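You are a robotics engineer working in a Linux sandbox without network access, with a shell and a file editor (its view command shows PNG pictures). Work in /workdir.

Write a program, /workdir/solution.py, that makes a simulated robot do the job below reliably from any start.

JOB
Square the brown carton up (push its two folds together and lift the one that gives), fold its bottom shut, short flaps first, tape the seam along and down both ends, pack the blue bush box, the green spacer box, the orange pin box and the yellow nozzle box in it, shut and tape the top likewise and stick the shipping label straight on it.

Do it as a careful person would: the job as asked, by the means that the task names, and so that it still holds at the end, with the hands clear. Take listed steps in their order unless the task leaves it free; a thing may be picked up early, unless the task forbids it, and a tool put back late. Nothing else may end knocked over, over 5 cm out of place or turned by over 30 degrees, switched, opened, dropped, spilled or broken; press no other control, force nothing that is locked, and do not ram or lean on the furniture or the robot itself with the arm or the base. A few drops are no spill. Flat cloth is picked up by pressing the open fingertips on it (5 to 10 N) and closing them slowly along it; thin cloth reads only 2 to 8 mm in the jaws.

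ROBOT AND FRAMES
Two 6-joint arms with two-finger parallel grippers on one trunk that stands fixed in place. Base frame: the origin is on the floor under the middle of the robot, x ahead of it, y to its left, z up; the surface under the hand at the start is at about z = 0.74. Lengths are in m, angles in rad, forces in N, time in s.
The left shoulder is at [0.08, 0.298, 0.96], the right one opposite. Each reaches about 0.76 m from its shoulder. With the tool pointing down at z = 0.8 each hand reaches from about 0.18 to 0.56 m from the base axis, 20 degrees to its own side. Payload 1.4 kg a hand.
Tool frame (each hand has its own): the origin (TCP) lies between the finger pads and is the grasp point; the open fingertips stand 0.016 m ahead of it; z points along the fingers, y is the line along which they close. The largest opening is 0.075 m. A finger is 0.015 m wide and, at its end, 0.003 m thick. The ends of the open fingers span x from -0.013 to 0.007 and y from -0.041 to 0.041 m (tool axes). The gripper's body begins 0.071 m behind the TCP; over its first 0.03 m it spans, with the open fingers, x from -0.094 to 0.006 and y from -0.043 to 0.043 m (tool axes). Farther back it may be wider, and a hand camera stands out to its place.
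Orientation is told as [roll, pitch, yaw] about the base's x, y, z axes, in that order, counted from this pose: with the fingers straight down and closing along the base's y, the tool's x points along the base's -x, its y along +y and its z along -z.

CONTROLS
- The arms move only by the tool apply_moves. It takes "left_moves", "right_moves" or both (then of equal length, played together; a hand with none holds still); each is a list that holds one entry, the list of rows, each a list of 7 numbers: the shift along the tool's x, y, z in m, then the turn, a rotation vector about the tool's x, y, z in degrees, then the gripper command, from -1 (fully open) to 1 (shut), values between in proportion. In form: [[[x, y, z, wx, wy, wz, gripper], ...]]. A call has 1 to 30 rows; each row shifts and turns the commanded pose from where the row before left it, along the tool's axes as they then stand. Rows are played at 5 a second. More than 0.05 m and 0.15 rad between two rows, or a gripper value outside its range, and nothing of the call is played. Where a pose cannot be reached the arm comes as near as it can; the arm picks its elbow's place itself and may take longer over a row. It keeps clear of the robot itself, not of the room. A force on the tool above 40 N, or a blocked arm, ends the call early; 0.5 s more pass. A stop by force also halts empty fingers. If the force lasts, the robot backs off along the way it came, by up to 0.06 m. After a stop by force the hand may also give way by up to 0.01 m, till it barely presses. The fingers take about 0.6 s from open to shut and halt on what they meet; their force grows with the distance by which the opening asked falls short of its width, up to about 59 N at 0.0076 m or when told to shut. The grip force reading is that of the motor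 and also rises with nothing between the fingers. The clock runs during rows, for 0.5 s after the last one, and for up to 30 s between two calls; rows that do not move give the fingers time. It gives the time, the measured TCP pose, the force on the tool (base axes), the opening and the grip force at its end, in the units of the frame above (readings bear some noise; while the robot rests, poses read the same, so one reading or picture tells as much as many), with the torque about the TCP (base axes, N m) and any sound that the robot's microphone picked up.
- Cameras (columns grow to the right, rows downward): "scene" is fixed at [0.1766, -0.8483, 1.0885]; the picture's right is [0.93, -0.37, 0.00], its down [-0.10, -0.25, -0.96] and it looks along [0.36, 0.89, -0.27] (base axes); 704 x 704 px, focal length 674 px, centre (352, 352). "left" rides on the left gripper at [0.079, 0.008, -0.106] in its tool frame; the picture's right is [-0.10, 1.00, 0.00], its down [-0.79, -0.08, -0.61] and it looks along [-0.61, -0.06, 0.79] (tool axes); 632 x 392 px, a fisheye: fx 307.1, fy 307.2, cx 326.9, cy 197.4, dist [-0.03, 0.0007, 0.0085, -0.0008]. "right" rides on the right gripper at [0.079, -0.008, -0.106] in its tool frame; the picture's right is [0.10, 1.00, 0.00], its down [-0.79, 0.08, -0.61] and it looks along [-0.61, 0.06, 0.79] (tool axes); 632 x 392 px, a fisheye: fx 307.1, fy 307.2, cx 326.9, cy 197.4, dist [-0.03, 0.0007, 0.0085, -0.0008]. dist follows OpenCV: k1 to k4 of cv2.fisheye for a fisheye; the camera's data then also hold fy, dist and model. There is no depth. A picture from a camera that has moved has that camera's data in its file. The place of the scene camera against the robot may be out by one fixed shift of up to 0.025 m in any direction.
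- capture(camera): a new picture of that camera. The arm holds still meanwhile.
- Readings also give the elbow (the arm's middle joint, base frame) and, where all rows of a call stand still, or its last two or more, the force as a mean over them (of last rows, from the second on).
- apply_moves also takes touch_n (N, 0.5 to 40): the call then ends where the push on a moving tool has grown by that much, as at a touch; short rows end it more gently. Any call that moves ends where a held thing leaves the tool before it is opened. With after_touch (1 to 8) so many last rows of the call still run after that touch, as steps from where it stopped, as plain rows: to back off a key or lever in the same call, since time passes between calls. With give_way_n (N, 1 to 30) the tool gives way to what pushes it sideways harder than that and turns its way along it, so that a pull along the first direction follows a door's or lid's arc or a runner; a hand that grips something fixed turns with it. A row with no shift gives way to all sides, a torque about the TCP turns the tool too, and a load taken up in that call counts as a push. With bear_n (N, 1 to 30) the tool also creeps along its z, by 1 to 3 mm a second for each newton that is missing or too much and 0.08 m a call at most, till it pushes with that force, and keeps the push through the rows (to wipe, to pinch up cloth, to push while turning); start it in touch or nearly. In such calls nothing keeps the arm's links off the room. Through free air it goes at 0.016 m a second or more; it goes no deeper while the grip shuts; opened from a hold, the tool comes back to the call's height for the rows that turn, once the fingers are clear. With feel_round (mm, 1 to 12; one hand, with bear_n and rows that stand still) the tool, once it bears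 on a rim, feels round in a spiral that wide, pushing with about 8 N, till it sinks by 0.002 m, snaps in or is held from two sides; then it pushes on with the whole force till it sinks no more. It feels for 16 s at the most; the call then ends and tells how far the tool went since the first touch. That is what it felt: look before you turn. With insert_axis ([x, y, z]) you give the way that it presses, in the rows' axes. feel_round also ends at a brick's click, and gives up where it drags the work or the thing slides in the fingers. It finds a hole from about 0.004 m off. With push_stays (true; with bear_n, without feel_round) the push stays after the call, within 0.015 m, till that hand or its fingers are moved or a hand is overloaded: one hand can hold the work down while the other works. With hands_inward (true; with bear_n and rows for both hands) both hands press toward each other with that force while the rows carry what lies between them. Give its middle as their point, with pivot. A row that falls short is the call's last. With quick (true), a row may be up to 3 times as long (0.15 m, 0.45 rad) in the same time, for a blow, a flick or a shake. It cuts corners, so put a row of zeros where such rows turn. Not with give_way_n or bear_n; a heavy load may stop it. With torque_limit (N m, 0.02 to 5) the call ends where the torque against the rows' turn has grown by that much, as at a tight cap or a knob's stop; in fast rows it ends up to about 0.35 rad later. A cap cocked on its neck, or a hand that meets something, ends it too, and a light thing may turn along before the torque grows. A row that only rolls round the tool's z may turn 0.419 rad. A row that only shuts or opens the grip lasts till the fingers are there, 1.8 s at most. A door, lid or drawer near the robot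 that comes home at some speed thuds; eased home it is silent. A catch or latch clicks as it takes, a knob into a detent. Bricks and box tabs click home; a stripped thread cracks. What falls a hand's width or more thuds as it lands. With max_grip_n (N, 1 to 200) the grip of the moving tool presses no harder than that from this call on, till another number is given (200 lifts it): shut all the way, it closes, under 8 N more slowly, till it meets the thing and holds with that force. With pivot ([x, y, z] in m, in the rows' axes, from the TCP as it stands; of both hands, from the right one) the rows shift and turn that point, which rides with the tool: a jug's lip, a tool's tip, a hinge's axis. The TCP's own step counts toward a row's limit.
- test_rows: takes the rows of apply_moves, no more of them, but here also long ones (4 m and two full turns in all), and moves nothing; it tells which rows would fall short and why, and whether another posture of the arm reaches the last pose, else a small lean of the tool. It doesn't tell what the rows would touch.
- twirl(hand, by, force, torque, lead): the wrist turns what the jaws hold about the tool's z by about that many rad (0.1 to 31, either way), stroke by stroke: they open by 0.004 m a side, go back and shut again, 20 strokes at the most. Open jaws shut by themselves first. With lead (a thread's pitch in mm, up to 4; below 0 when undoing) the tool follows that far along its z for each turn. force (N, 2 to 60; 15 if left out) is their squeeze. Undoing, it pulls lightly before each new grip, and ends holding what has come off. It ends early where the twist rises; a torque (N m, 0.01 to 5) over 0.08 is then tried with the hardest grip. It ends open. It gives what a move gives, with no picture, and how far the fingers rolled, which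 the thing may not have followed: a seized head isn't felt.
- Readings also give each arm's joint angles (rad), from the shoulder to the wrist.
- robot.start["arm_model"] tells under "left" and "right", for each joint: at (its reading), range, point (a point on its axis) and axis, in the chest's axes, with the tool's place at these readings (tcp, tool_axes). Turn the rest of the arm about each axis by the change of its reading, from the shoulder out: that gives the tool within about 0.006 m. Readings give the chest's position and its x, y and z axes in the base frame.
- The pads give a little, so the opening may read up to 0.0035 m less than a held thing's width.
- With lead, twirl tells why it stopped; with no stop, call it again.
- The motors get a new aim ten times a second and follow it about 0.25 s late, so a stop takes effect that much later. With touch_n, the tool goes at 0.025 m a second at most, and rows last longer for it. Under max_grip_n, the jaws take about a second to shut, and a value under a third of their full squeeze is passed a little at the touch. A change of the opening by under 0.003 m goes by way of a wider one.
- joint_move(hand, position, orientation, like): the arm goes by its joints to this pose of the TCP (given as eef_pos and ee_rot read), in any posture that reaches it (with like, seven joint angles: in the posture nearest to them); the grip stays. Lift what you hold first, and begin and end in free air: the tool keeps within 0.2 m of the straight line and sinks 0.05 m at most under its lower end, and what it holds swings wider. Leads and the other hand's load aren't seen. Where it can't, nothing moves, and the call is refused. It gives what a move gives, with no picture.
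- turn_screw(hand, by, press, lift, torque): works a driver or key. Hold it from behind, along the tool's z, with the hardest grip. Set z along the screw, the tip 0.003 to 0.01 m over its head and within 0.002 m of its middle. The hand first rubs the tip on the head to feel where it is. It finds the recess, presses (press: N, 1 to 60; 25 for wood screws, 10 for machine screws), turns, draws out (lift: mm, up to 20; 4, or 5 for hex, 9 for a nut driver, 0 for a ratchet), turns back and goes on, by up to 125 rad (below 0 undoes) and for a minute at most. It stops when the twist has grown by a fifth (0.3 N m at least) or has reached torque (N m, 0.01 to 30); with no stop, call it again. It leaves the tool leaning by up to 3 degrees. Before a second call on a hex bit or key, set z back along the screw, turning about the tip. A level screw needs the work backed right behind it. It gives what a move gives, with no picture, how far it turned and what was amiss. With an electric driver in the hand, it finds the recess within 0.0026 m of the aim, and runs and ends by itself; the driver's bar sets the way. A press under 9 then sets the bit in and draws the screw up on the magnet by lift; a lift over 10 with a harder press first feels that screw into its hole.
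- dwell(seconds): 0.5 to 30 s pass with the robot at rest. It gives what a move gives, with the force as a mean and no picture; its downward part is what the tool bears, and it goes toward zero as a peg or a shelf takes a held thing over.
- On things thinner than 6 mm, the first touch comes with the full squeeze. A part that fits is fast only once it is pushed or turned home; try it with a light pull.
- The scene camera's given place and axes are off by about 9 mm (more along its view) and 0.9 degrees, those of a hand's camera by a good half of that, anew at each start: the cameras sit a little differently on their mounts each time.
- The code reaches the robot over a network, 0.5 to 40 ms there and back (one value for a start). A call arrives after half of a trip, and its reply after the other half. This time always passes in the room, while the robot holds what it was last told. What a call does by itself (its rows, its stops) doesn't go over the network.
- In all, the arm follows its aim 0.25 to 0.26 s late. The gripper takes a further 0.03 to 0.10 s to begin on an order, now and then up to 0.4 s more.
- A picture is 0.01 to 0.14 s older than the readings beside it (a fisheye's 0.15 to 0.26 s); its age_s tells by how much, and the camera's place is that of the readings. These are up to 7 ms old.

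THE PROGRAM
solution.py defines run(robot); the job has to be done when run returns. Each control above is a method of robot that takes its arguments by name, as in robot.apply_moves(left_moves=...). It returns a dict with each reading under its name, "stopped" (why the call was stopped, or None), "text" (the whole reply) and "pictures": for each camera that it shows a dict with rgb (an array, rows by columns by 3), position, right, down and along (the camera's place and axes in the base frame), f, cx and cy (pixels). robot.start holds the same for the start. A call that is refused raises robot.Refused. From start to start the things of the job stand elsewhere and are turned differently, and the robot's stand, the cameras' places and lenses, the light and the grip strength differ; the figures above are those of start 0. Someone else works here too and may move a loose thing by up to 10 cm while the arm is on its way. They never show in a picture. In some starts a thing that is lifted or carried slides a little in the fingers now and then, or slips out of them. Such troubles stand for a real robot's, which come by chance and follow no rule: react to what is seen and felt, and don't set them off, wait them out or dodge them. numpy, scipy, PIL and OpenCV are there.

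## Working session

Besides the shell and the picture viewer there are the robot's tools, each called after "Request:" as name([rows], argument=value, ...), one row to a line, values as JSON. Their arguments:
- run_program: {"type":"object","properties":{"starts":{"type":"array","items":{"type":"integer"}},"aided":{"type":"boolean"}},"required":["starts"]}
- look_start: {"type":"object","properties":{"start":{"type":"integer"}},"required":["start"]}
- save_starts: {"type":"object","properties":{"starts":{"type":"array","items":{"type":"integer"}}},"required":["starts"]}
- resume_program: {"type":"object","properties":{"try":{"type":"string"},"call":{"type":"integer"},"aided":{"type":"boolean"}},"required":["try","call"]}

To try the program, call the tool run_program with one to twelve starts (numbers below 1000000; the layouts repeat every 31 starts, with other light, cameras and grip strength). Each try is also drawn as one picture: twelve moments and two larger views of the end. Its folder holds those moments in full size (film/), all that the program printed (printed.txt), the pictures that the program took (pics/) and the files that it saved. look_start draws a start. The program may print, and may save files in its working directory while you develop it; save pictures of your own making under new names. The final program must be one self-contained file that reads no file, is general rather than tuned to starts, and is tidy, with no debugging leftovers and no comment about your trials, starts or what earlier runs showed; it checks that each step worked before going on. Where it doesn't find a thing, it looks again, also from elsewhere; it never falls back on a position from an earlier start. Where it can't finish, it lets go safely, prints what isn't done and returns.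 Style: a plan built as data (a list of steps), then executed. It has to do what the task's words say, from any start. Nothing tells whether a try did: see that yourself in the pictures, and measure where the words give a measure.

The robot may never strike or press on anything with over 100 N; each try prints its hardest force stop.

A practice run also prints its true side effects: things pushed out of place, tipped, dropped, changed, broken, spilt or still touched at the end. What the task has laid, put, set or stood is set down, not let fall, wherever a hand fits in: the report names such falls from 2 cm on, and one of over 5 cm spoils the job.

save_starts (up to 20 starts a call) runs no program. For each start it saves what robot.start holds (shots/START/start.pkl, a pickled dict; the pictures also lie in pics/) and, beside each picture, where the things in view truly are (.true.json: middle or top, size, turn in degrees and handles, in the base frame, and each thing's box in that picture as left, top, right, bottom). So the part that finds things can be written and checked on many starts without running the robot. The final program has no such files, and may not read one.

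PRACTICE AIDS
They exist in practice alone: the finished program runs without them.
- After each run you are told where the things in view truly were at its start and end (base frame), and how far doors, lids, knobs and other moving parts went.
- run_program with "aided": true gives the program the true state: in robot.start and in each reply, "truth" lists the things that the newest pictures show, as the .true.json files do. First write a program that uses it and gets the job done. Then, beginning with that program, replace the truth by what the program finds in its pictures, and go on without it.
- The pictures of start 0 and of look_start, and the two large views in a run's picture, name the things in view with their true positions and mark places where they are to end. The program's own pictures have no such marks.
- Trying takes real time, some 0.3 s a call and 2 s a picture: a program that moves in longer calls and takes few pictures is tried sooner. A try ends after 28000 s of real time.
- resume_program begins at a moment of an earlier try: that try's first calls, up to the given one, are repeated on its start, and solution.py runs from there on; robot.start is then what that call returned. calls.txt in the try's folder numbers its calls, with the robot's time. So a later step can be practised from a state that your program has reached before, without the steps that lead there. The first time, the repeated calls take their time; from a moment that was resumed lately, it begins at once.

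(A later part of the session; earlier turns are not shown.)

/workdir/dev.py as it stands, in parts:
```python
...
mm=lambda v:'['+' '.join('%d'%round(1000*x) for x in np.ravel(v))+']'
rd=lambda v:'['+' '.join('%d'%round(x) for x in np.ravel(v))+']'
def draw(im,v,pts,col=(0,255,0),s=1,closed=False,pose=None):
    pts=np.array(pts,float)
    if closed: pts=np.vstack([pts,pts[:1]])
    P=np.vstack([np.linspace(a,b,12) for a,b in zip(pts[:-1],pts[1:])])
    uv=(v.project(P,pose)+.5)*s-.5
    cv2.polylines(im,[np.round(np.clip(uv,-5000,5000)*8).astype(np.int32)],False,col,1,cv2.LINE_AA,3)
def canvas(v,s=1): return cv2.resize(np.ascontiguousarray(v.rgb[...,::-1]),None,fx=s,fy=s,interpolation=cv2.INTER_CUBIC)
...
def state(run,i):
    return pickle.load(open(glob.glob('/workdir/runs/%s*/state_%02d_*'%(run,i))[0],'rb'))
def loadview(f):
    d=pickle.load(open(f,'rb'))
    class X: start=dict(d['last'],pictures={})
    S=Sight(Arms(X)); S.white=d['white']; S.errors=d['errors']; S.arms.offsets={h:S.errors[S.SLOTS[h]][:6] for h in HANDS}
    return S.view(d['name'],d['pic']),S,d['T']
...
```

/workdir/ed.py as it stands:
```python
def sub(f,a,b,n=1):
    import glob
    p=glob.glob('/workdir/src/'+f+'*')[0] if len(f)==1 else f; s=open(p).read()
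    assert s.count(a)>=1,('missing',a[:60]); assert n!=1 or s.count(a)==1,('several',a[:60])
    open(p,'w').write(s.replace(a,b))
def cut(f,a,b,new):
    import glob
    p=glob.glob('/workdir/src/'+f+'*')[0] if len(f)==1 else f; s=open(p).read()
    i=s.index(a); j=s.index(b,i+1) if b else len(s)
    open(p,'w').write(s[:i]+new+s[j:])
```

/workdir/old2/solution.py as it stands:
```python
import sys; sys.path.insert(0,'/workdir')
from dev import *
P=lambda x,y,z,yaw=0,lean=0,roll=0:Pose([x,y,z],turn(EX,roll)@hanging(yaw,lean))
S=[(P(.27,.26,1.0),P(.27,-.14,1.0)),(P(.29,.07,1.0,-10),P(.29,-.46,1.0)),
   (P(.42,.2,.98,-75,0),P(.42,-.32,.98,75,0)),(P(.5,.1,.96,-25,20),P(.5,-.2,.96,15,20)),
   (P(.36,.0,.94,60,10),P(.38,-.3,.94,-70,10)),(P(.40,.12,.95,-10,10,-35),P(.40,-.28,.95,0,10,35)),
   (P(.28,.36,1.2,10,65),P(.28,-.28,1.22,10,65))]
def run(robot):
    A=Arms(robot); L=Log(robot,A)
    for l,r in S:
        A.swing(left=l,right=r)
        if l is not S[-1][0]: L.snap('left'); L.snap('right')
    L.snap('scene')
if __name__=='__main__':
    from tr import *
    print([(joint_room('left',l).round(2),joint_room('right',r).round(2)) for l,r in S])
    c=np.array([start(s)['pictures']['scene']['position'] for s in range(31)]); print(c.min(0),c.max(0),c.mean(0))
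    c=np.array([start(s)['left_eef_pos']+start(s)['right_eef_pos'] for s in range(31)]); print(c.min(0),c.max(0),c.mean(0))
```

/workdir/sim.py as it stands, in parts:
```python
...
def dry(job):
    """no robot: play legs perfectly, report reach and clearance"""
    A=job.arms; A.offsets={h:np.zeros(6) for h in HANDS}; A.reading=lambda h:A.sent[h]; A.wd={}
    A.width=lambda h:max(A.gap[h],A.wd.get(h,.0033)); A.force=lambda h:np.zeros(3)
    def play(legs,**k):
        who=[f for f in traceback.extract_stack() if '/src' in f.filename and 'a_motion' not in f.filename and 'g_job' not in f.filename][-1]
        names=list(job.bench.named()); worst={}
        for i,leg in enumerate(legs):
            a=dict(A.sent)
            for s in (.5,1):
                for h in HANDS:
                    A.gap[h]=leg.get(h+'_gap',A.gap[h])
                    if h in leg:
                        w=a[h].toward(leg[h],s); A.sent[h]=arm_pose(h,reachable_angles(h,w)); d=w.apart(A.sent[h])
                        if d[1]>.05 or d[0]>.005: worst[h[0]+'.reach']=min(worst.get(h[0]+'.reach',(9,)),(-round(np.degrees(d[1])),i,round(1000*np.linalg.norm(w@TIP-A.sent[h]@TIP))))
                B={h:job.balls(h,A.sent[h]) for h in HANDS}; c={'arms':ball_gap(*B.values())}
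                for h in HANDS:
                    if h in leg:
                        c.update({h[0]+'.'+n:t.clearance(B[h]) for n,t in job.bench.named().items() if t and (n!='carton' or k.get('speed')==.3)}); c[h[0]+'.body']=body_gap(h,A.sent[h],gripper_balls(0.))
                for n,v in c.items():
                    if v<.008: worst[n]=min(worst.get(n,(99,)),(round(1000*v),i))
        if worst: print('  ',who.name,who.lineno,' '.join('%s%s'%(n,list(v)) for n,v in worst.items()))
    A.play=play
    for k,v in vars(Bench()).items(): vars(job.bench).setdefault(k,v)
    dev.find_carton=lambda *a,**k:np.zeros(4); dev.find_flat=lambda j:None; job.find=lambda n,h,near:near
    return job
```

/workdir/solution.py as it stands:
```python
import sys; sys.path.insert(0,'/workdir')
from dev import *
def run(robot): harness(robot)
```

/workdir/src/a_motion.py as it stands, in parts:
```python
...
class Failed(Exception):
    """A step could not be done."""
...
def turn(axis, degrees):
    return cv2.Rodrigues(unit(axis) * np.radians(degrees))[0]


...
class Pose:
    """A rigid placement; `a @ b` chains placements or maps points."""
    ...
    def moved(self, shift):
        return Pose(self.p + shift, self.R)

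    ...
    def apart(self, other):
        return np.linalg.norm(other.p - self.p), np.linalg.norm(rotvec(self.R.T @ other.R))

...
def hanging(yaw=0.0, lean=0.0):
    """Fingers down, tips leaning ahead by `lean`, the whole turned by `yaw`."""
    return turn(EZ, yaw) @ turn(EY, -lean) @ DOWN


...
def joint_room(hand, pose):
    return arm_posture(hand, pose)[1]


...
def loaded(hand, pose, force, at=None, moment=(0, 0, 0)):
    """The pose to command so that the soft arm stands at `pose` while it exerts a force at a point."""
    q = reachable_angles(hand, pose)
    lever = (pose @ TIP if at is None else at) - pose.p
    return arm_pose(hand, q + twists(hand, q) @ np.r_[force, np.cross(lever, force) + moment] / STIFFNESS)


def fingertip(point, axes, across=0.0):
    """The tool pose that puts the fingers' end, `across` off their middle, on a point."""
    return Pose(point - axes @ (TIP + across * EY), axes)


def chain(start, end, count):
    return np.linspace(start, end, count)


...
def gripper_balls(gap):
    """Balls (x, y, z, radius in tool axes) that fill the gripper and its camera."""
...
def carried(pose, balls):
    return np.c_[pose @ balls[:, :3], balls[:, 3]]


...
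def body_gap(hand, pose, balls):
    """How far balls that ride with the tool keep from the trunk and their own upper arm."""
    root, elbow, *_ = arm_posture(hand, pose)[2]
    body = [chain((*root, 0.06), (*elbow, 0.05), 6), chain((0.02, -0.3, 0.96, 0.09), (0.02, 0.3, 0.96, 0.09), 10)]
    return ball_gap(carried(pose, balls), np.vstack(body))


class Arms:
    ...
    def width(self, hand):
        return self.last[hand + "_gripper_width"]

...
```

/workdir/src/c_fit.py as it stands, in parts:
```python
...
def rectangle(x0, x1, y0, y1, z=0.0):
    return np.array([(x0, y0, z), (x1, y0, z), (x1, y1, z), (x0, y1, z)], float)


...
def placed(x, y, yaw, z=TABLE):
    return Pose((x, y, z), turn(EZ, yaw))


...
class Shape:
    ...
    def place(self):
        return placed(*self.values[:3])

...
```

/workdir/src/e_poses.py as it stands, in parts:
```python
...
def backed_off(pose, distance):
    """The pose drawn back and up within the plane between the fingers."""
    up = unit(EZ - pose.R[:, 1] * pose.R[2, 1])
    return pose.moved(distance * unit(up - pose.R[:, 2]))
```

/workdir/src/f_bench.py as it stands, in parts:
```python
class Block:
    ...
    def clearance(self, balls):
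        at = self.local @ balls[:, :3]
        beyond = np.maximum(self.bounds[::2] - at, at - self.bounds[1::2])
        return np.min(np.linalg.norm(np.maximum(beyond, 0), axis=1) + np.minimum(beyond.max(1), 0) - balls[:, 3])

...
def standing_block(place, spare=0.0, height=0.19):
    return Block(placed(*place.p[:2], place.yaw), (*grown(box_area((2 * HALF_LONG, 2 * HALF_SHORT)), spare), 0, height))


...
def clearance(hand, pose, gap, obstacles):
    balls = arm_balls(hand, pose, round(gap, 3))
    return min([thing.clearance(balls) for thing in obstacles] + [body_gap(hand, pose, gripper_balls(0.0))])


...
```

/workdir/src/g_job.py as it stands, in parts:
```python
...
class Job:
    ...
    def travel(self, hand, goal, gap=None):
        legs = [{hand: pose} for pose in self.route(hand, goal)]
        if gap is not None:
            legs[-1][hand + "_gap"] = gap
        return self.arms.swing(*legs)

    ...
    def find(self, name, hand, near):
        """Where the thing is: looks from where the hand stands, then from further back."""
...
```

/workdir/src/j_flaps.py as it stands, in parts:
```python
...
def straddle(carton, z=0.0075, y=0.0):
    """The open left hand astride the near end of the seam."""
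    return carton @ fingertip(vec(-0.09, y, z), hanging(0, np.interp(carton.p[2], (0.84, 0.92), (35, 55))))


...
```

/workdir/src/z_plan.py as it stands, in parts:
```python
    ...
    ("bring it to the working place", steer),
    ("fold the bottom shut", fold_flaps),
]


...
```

View /workdir/m.png

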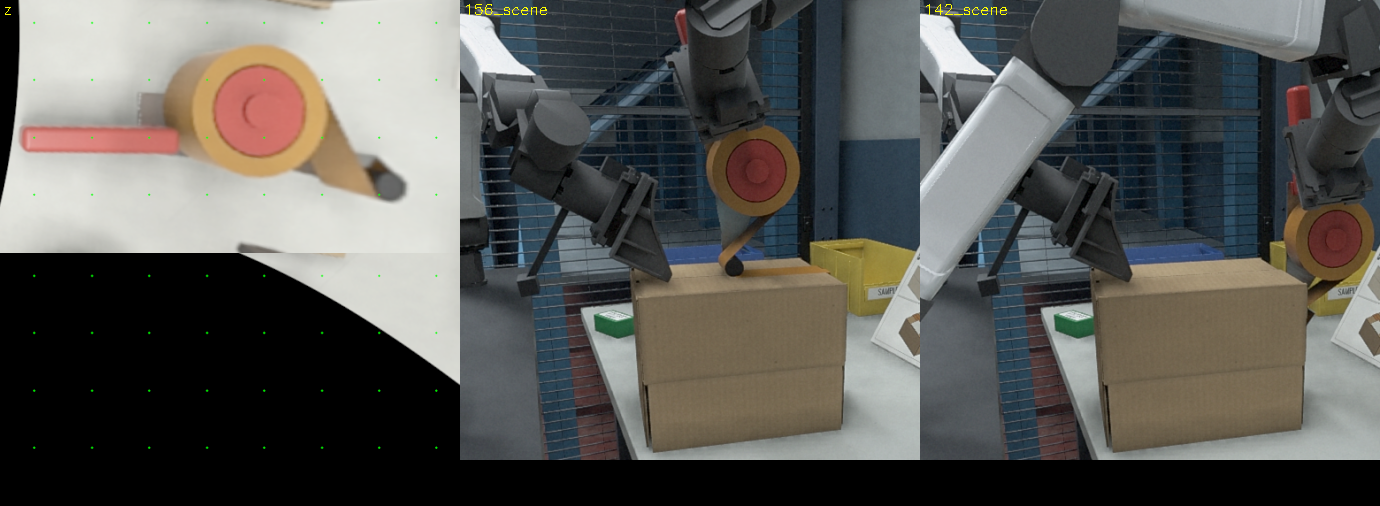

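```bash
cd /workdir && cat > src/k_tape.py <<'E'


PLAIN_GRIP = Pose((0.035, 0, -0.008), hanging(0, 30))
TAPING_GRIP = Pose((0.04, 0, -0.008), hanging(180, -15))
GUN_WEIGHT, GUN_MIDDLE = 5.0 * EZ, vec(0.1, 0.01, 0)
GUN_GAP = 0.05
GUN_BALLS = np.vstack([chain((-0.045, 0, 0, 0.016), (0.06, 0, 0, 0.016), 5),
                       [(*(HUB + turn(EZ, a) @ vec(0.03, 0, 0)), 0.026) for a in range(0, 360, 45)],
                       *(chain((0.185, 0, z, 0.013), (*ROLLER[:2], z, 0.013), 3) for z in (-0.013, 0.013))])
ROLLER_RADIUS = 0.012
END, TOP = HALF_LONG + ROLLER_RADIUS, 2 * BOARD + ROLLER_RADIUS

# The roller's way: along the seam, height, the gun's tilt, and its push along the seam and upward.
UP_FAR_END = ((END + 0.03, 0.03, 10, 0, 0), (END + 0.025, -0.06, 3, 0, 0), (END, -0.06, 3, 0, 0),
              *((END, z, 3, -5, 0) for z in (-0.06, -0.06, -0.045, -0.03, -0.015, -0.003)),
              (END + 0.003, 0.005, 3, 0, 0), (END, TOP + 0.015, 10, 0, 0), (0.115, TOP + 0.015, 15, 0, 0))
ALONG_SEAM = ((0.115, TOP, 15, 0, 0), *((u, TOP, 15, 0, -5) for u in np.linspace(0.115, -0.005, 7)))
DOWN_NEAR_END = (*((u, TOP, tilt, 0, -5) for u, tilt in np.linspace((-0.025, 20), (-0.115, 45), 6)),
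                 (-0.125, TOP + 0.008, 48, 0, 0), (-END - 0.012, TOP, 52, 0, 0), (-END - 0.008, -0.008, 55, 0, 0),
                 *((-END, z, 58, 5, 0) for z in (-0.008, -0.02, -0.035, -0.05, -0.062)))
TEAR_OFF = ((-END - 0.02, -0.06, 45, 0, 0), (-END - 0.05, -0.02, 20, 0, 0), (-END - 0.03, 0.08, 20, 0, 0))


def gun_frame(place, lift=0.0):
    return place.moved((GUN_HEIGHT + lift) * EZ)


def bearing_gun(gun, grip, push=(0, 0, 0)):
    """What to command so that the gun stands at its pose while its roller pushes."""
    return loaded("right", gun @ grip, GUN_WEIGHT + push, gun @ ROLLER, np.cross(gun.R @ (GUN_MIDDLE - ROLLER), GUN_WEIGHT))


def gun_on(carton, along, z, tilt):
    """The gun with its roller over the seam, the handle leading toward the near end by `tilt`."""
    R = turn(EY, -tilt) @ np.column_stack([-EZ, EX, -EY])
    return carton @ Pose(vec(along, 0, z) - R @ ROLLER, R)


def holds_gun(job):
    return 0.011 < job.arms.width("right") < 0.022


def gun_rest(bench):
    """A place near the gun's own where it can be taken the way round that taping needs."""
    obstacles = bench.obstacles("gun", "handle", "table", "carton") + [standing_block(bench.work, 0.035)]
    home = bench.gun_home

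    def merit(place):
        gun = gun_frame(place)
        reach = min(joint_room("right", (gun @ grip).moved(z * EZ)) for grip in (PLAIN_GRIP, TAPING_GRIP) for z in (0, 0.06))
        room = min(thing.clearance(carried(gun, GUN_BALLS)) for thing in obstacles)
        shift, angle = home.apart(place)
        return min(reach, 0.2) + 5 * min(room, 0.03, place.p[0] - bench.edge) - 0.5 * shift - 0.03 * angle

    return max((placed(home.p[0] + x, home.p[1] + y, home.yaw + angle) for angle in range(0, 91, 10)
                for x in (0, -0.03, 0.03) for y in (0, -0.04, -0.08, 0.04)), key=merit)


def take_gun(job, grip):
    arms, bench = job.arms, job.bench
    for _ in range(5):
        planned = bench.gun
        if grip is TAPING_GRIP and joint_room("right", gun_frame(planned) @ grip) < 0.05:
            shift_gun(job, gun_rest(bench))
            continue
        job.travel("right", backed_off(gun_frame(planned) @ grip, 0.09), GUN_GAP)
        bench.gun = job.find("gun", "right", planned)
        gun = gun_frame(bench.gun)
        if np.all(np.less(arms.aim("right").apart(backed_off(gun @ grip, 0.09)), (0.02, 0.15))):
            if not arms.go("right", backed_off(gun @ grip, 0.05), gun @ grip, speed=0.1):
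                arms.play([{"right_gap": 0.0, "rows": 5}], max_grip_n=200)
            if holds_gun(job):
                arms.go("right", *(bearing_gun(gun.moved(z * EZ), grip) for z in (0, 0.012)), speed=0.08)
            if holds_gun(job):
                bench.gun, job.loads["right"] = None, carried(grip.inv(), GUN_BALLS)
                return
            arms.play([{"right_gap": GUN_GAP, "rows": 3}, {"right": backed_off(gun @ grip, 0.07)}])
    raise Failed("the tape gun cannot be taken")


def lay_gun(job, place, grip):
    """Lower the gun, which hangs over its place, and let go."""
    pose = gun_frame(place) @ grip
    job.arms.play([{"right": bearing_gun(gun_frame(place, z), grip)} for z in (0.012, 0)]
                  + [{"right": pose, "rows": 3}, {"right_gap": GUN_GAP, "rows": 4}, {"right": backed_off(pose, 0.09)}], speed=0.1)
    job.bench.gun, job.loads["right"] = place, None


def shift_gun(job, place):
    take_gun(job, PLAIN_GRIP)
    lay_gun(job, place, PLAIN_GRIP)


def roll_tape(job, way, grip, shift):
    """Lead the roller along its way, making up for what it lags or is pushed aside; returns that allowance."""
    arms, carton = job.arms, job.bench.standing
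    for along, z, tilt, ahead, up in way:
        gun, push = gun_on(carton, along, z, tilt), carton.R @ vec(ahead, 0, up)
        across = np.eye(3) - np.outer(push, push) / max(push @ push, 1)
        shift = across @ shift
        if arms.go("right", bearing_gun(gun.moved(shift), grip, push), speed=0.06) or not holds_gun(job):
            raise Failed("the tape gun was held up")
        shift = np.clip(shift + 0.7 * (gun @ ROLLER - arms.pose("right") @ grip.inv() @ ROLLER), -0.025, 0.025)
    return shift


def tape_seam(job):
    arms, carton = job.arms, job.bench.standing
    grip = TAPING_GRIP
    take_gun(job, grip)
    job.travel("right", bearing_gun(gun_on(carton, *UP_FAR_END[0][:3]), grip))
    shift = roll_tape(job, UP_FAR_END + ALONG_SEAM, grip, np.zeros(3))
    hold = carton @ fingertip(vec(0.03, 0.058, 2 * BOARD), hanging(-60, 45))
    arms.play([{"left": straddle(carton)}, {"left": straddle(carton, 0.04)}, {"left": straddle(carton, 0.06, 0.11), "left_gap": 0.0},
               {"left": hold.ahead(-0.08)}, {"left": hold.ahead(-0.03)}, {"left": hold},
               {"left": loaded("left", hold, -10 * EZ)}], speed=0.12)
    roll_tape(job, DOWN_NEAR_END + TEAR_OFF, grip, shift)
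E
python3 - <<'E'
from ed import *
sub('z','fold_flaps),\n','fold_flaps),\n    ("tape the bottom", tape_seam),\n')
sub('sim.py','    dev.find_carton','    dev.holds_gun=lambda j:True; dev.find_carton')
E
cat > s3.py <<'E'
from sim import *
job=dry(state('057',6)[0]); p=gun_rest(job.bench); print(p.p,p.yaw,job.bench.gun.p,job.bench.gun.yaw); tape_seam(job)
for w in ((.39,-.12,-28),(.39,-.12,-40),(.42,-.1,-28),(.47,-.05,-28)):
  for z in (.923,.84):
    C=placed(*w,z); P=[bearing_gun(gun_on(C,*x[:3]),TAPING_GRIP,C.R@vec(x[3],0,x[4])) for x in (UP_FAR_END+ALONG_SEAM)[::3]+DOWN_NEAR_END[1::2]+TEAR_OFF]
    print(w,z,rd([100*joint_room('right',p) for p in P]),mm([min(body_gap('right',p,carried(TAPING_GRIP.inv(),GUN_BALLS)),body_gap('right',p,gripper_balls(0.))) for p in P[8:]]))
E
python3 s3.py
```

```text
[ 0.334 -0.54   0.74 ] 30.847980360391606 [ 0.334 -0.54   0.74 ] 10.847980360391608
   take_gun 66 r.carton[-23, 1]
   take_gun 70 r.handle[-15, 1]
   take_gun 73 r.handle[-25, 0]
   lay_gun 84 r.table[6, 2]
   take_gun 70 r.handle[-15, 1] r.table[8, 1]
   take_gun 73 r.handle[-24, 0]
   tape_seam 114 arms[7, 5]
   roll_tape 101 r.body[-6, 0]
   roll_tape 101 r.body[-10, 0]
   roll_tape 101 r.body[-23, 0]
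   roll_tape 101 r.body[-39, 0]
   roll_tape 101 r.body[-53, 0]
   roll_tape 101 r.body[-64, 0]
   roll_tape 101 r.body[-40, 0]
(0.39, -0.12, -28) 0.923 [50 40 40 46 61 69 82 84 72 65 64 47 39 32 42 70 96] [115 67 38 -1 -21 -45 -4 61 136]
(0.39, -0.12, -28) 0.84 [50 40 40 46 61 69 72 50 39 34 37 26 22 20 21 38 76] [66 8 -27 -72 -92 -98 -73 33 86]
(0.39, -0.12, -40) 0.923 [67 56 56 63 83 94 99 87 82 74 54 44 44 44 60 83 103] [112 66 43 11 -15 -41 11 59 139]
(0.39, -0.12, -40) 0.84 [67 56 56 63 83 77 67 55 51 55 54 44 44 44 49 53 87] [66 12 -16 -66 -84 -88 -66 31 81]
(0.42, -0.1, -28) 0.923 [55 44 44 51 66 74 86 91 78 69 67 51 44 37 47 75 106] [142 90 58 14 -12 -38 18 86 164]
(0.42, -0.1, -28) 0.84 [55 44 44 51 66 74 82 59 46 40 41 32 28 20 27 44 81] [86 22 -13 -64 -84 -91 -52 60 112]
(0.47, -0.05, -28) 0.923 [28 54 54 40 76 84 95 109 94 84 82 67 61 56 64 90 129] [181 118 82 33 10 -11 39 134 202]
(0.47, -0.05, -28) 0.84 [64 54 54 60 76 84 95 79 66 58 59 51 38 24 48 63 97] [124 53 9 -30 -43 -47 -17 96 158]
```

```bash
cd /workdir && cat > t4.py <<'E'
from dev import *
ims=[]; job=state('044_start1',1)[0]
for f in ('v015','v014','v020'):
    v,S,T=loadview('runs/044_start1/%s.pkl'%f); S.errors=job.sight.errors; S.aim(v)
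    im=(255*(canvas(v)/255)**.6).astype(np.uint8)
    draw(im,v,rectangle(-.1,.16,-.4,.4,.88),closed=True); draw(im,v,[(0,-.3,.96),(0,.3,.96)],col=(0,0,255))
    ims.append(im[:392,:632] if v.name!='scene' else im[150:542,:300])
cv2.imwrite('m.png',np.hstack(ims))
E
rm m.png; python3 t4.py
```

```text
(no output)
```

View /workdir/m.png

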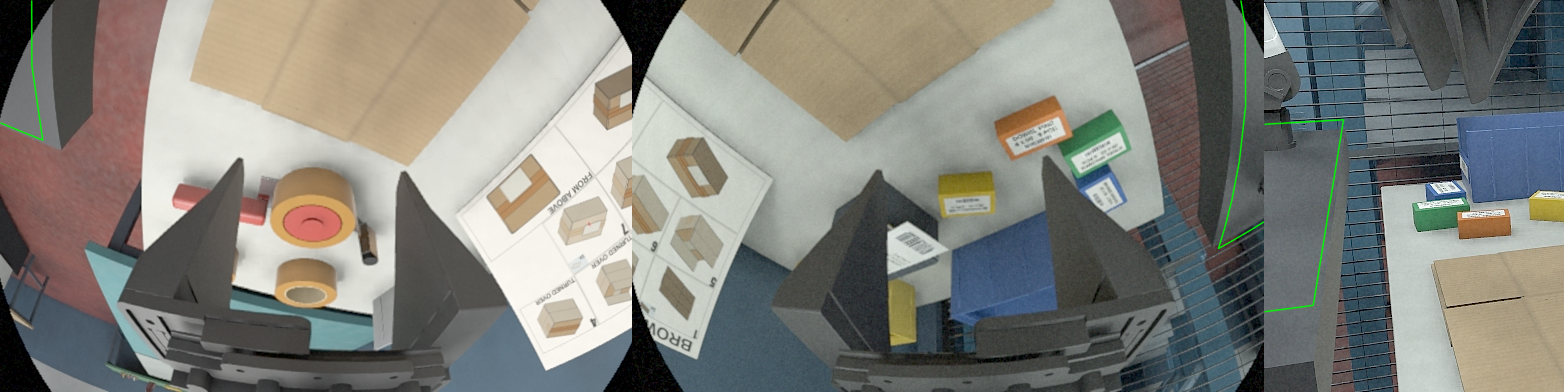

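```bash
cd /workdir; ls; wc src/*.py; cat dev.py h.py
```

```text
__pycache__
anch.pk
b1.py
camerr.pk
dev.py
ed.py
g.py
h.py
k1.py
lay.png
lay.py
lay2.py
layouts.pk
lf.sh
lg.sh
m.png
m1.png
m2.png
matches.pk
mont.py
o1.txt
o2.txt
old
old2
p1.py
p2.py
p3.py
p4.py
p5.py
pics
rows.pk
runs
s1.py
s2.py
s3.py
shots
sim.py
solution.py
src
start0
t3.py
t4.py
tr.py
v.sh
z.png
  335  1805 13879 src/a_motion.py
  102   586  5071 src/b_camera.py
  226  1419 11396 src/c_fit.py
  129   799  5526 src/d_things.py
   64   495  3185 src/e_poses.py
  166   962  8304 src/f_bench.py
  158  1018  8465 src/g_job.py
   70   393  3099 src/h_boxes.py
  182  1164  9134 src/i_carton.py
  121   747  6087 src/j_flaps.py
  117   780  6020 src/k_tape.py
   23    78   664 src/z_plan.py
 1693 10246 80830 total
import glob, os, sys, time, pickle, traceback, shutil
SRC=os.environ.get('SRC','/workdir/src')
_text=''
for _f in sorted(glob.glob(SRC+'/*.py')):
    _t=open(_f).read(); _text+=_t; exec(compile(_t, _f, 'exec'))
del run
np.set_printoptions(precision=3,suppress=True,linewidth=170)
mm=lambda v:'['+' '.join('%d'%round(1000*x) for x in np.ravel(v))+']'
rd=lambda v:'['+' '.join('%d'%round(x) for x in np.ravel(v))+']'
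def draw(im,v,pts,col=(0,255,0),s=1,closed=False,pose=None):
    pts=np.array(pts,float)
    if closed: pts=np.vstack([pts,pts[:1]])
    P=np.vstack([np.linspace(a,b,12) for a,b in zip(pts[:-1],pts[1:])])
    uv=(v.project(P,pose)+.5)*s-.5
    cv2.polylines(im,[np.round(np.clip(uv,-5000,5000)*8).astype(np.int32)],False,col,1,cv2.LINE_AA,3)
def canvas(v,s=1): return cv2.resize(np.ascontiguousarray(v.rgb[...,::-1]),None,fx=s,fy=s,interpolation=cv2.INTER_CUBIC)
def overlay(v,shapes,s=1):
    im=canvas(v,s); h=cv2.resize(v.hidden.astype(np.uint8),im.shape[1::-1])>0; im[h]=im[h]*.7
    for sh in shapes:
        if sh.carrier and not len(sh.values) and sh.carrier!=v.name: continue
        C=sh.build(sh.values); C=v.tools[sh.carrier]@C if sh.carrier else C
        for c,F in sh.parts:
            for f in F: draw(im,v,C[list(f)],s=s,closed=True)
    return im
class Proxy:
    def __init__(s,robot): s.robot,s.start,s.Refused,s.n,s.t=robot,robot.start,robot.Refused,0,robot.start['t']; s.T={}; s.now={}; s.job=None; s.note(robot.start); s.log=open('log.txt','w',1)
    def note(s,r):
        s.t=r.get('t',s.t)
        if r.get('truth'): s.now={x['name']:x for x in r['truth']}; s.T.update(s.now)
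    def __getattr__(s,name):
        def call(**k):
            r=getattr(s.robot,name)(**k); s.n+=1; s.note(r)
            who=[f for f in traceback.extract_stack()[:-1] if '/src' in f.filename and 'a_motion' not in f.filename and 'c_fit' not in f.filename or f.filename.endswith('solution.py')]
            o='#%d t%.0f %s'%(s.n,s.t,'>'.join('%s:%d'%(f.name,f.lineno) for f in who[-2:]))
            if name=='capture': r['pictures'][k['camera']]['call']=s.n; s.log.write(o+' '+k['camera']+'\n'); return r
            notes=[l[:130] for l in r['text'].split('\n') if not l.startswith(('left_','right_','t:','chest','stops so')) and 'joints allow' not in l]
            if notes: print('  NOTE',o,*notes)
            for h in HANDS:
                if h+'_moves' in k: o+=' |%s %s F%s w%.1f'%(h[0],mm(r[h+'_eef_pos']),rd(r[h+'_contact_force']),1000*r[h+'_gripper_width'])
            s.log.write(o+' '+carton_text(s.now)+' '.join(notes)+'\n')
            return r
        return call
def carton_text(T):
    o=''
    for n,x in T.items():
        if n=='brown carton inside': o+='in%s y%s '%(mm(x['top']),x['yaw'])
        elif n=='brown carton': o+='c%s t%s '%(mm(x['centre']),x['tilt'])
    return o+' '.join('%s=%.0f'%(''.join(w[0] for w in n.split()[2:]),x['now']) for n,x in sorted(T.items()) if 'now' in x and (abs(x['now'])>2 or 'right wall' in n) and 'left wall' not in n and 'back wall' not in n)
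R=None; DRAWN={}
_view=Sight.view
def view(self,name,picture):
    v=_view(self,name,picture); v.call=picture.get('call',0)
    if R:
        pickle.dump(dict(name=name,pic=picture,T=R.now,last={k:x for k,x in self.arms.last.items() if k not in('pictures','truth')},errors=self.errors,white=self.white),open('v%03d.pkl'%v.call,'wb'))
        DRAWN[v.call]=(v,{})
    return v
Sight.view=view
_fit=Sight.fit
def fit(self,views,shapes,*a,**k):
    _fit(self,views,shapes,*a,**k)
    if R:
        for v in views:
            for sh in shapes: DRAWN.setdefault(v.call,(v,{}))[1][str(sh.parts)[:40]+str(sh.carrier)]=sh
        R.log.write('   fit '+' '.join('%s %s %s a%.2f n%d'%(sh.parts[0][0],mm(sh.values[:2]),np.round(sh.values[2:],3 if sh.carrier else 0).tolist(),sh.agreement,sh.sought) for sh in shapes if len(sh.values))+'\n')
Sight.fit=fit
def flush():
    for c,(v,sh) in DRAWN.items(): cv2.imwrite('o%03d_%s.png'%(c,v.name),overlay(v,sh.values()))
    DRAWN.clear()
def save(job,i):
    a=job.arms; r,l=a.robot,a.last; a.robot=None; a.last={k:x for k,x in l.items() if k not in('pictures','truth')}
    pickle.dump((job,i,R.n,R.T),open('state_%02d_%d_%.1f.pk'%(i,R.n,R.t),'wb')); a.robot,a.last=r,l
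def begin(robot,state=None):
    global R
    R=Proxy(robot); i=0
    if robot.start['t']>1:
        best=None
        for f in sorted(glob.glob('/workdir/runs/*/state_*.pk')):
            if abs(float(f.split('_')[-1][:-3])-robot.start['t'])<8:
                x=pickle.load(open(f,'rb')); e=sum(np.abs(vec(*x[0].arms.last[h+'_eef_pos'])-robot.start[h+'_eef_pos']).sum() for h in HANDS)+.002*abs(float(f.split('_')[-1][:-3])-robot.start['t'])
                if best is None or e<=best[0]: best=(e,f,x)
        job,i,R.n,T=best[2]; R.T={**T,**R.T}; print('from',best[1][14:],'%.4f'%best[0]); job.arms.robot=R; job.arms.last=robot.start
    else: job=Job(R)
    R.job=job; return job,i
def harness(robot,last=99,after=None):
    job,i=begin(robot)
    try:
        for i in range(i,min(last+1,len(PLAN))):
            title,step,*a=PLAN[i]; R.log.write('== %d %s\n'%(i,title)); step(job,*a); flush()
            job.arms.last=R.dwell(seconds=.5); save(job,i+1); print('ok',i,step.__name__,'#%d t%.0f'%(R.n,R.t),report(job,step.__name__))
        if after: after(job,R)
    except Failed as e: print('FAILED',i,'#%d'%R.n,e)
    except Exception: print(traceback.format_exc()[-900:])
    flush()
def report(job,name):
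    B=job.bench
    if name=='survey': return 'edge %.2f end %.2f bin%s sq%s %d w%s'%(B.edge,B.end,mm(B.bin.p[:2]),mm(B.squaring.p[:2]),round(B.squaring.yaw),mm(B.work.p[:2]))
    return carton_text(R.now) if name!='make_room' else ''
def state(run,i):
    return pickle.load(open(glob.glob('/workdir/runs/%s*/state_%02d_*'%(run,i))[0],'rb'))
def loadview(f):
    d=pickle.load(open(f,'rb'))
    class X: start=dict(d['last'],pictures={})
    S=Sight(Arms(X)); S.white=d['white']; S.errors=d['errors']; S.arms.offsets={h:S.errors[S.SLOTS[h]][:6] for h in HANDS}
    return S.view(d['name'],d['pic']),S,d['T']
def show(job,tag='',frame=None,hands=HANDS,at=TIP):
    A=job.arms; F=frame or Pose(); o='%s #%d'%(tag,R.n)
    for h in hands:
        m=A.pose(h); p=at[h] if isinstance(at,dict) else at
        o+=' |%s %s r%s F%s'%(h[0],mm(F.inv()@(m@p)),rd(F.R.T@np.degrees(rotvec(m.R@A.aim(h).R.T))),rd(F.R.T@A.force(h)))
    print(o,carton_text(R.now))
def mark(job,i):
    job.arms.last=R.dwell(seconds=.5); save(job,i); print('mark #%d'%R.n)
def snap(job,*cams): job.sight.look(*(cams or ['scene'])); flush()
def ang(n):
    v=[x['now'] for k,x in R.now.items() if k.endswith(n)]
    return v[0] if v else None
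FINE={}
_play=Arms.play
def play(self,legs,**k):
    names=[f.name for f in traceback.extract_stack()]
    hit=[n for n in names if n in FINE]
    if not hit or 'swing' in names: return _play(self,legs,**k)
    for leg in legs:
        r=_play(self,[leg],**k)
        if FINE[hit[-1]]: snap(R.job,*FINE[hit[-1]].split())
        if r: return r
Arms.play=play
_begin=begin
def begin(robot):
    job,i=_begin(robot)
    for k,v in vars(Bench()).items(): vars(job.bench).setdefault(k,v)
    return job,i
import sys; sys.path.insert(0,'/workdir')
from dev import *
def run(robot): harness(robot)
```

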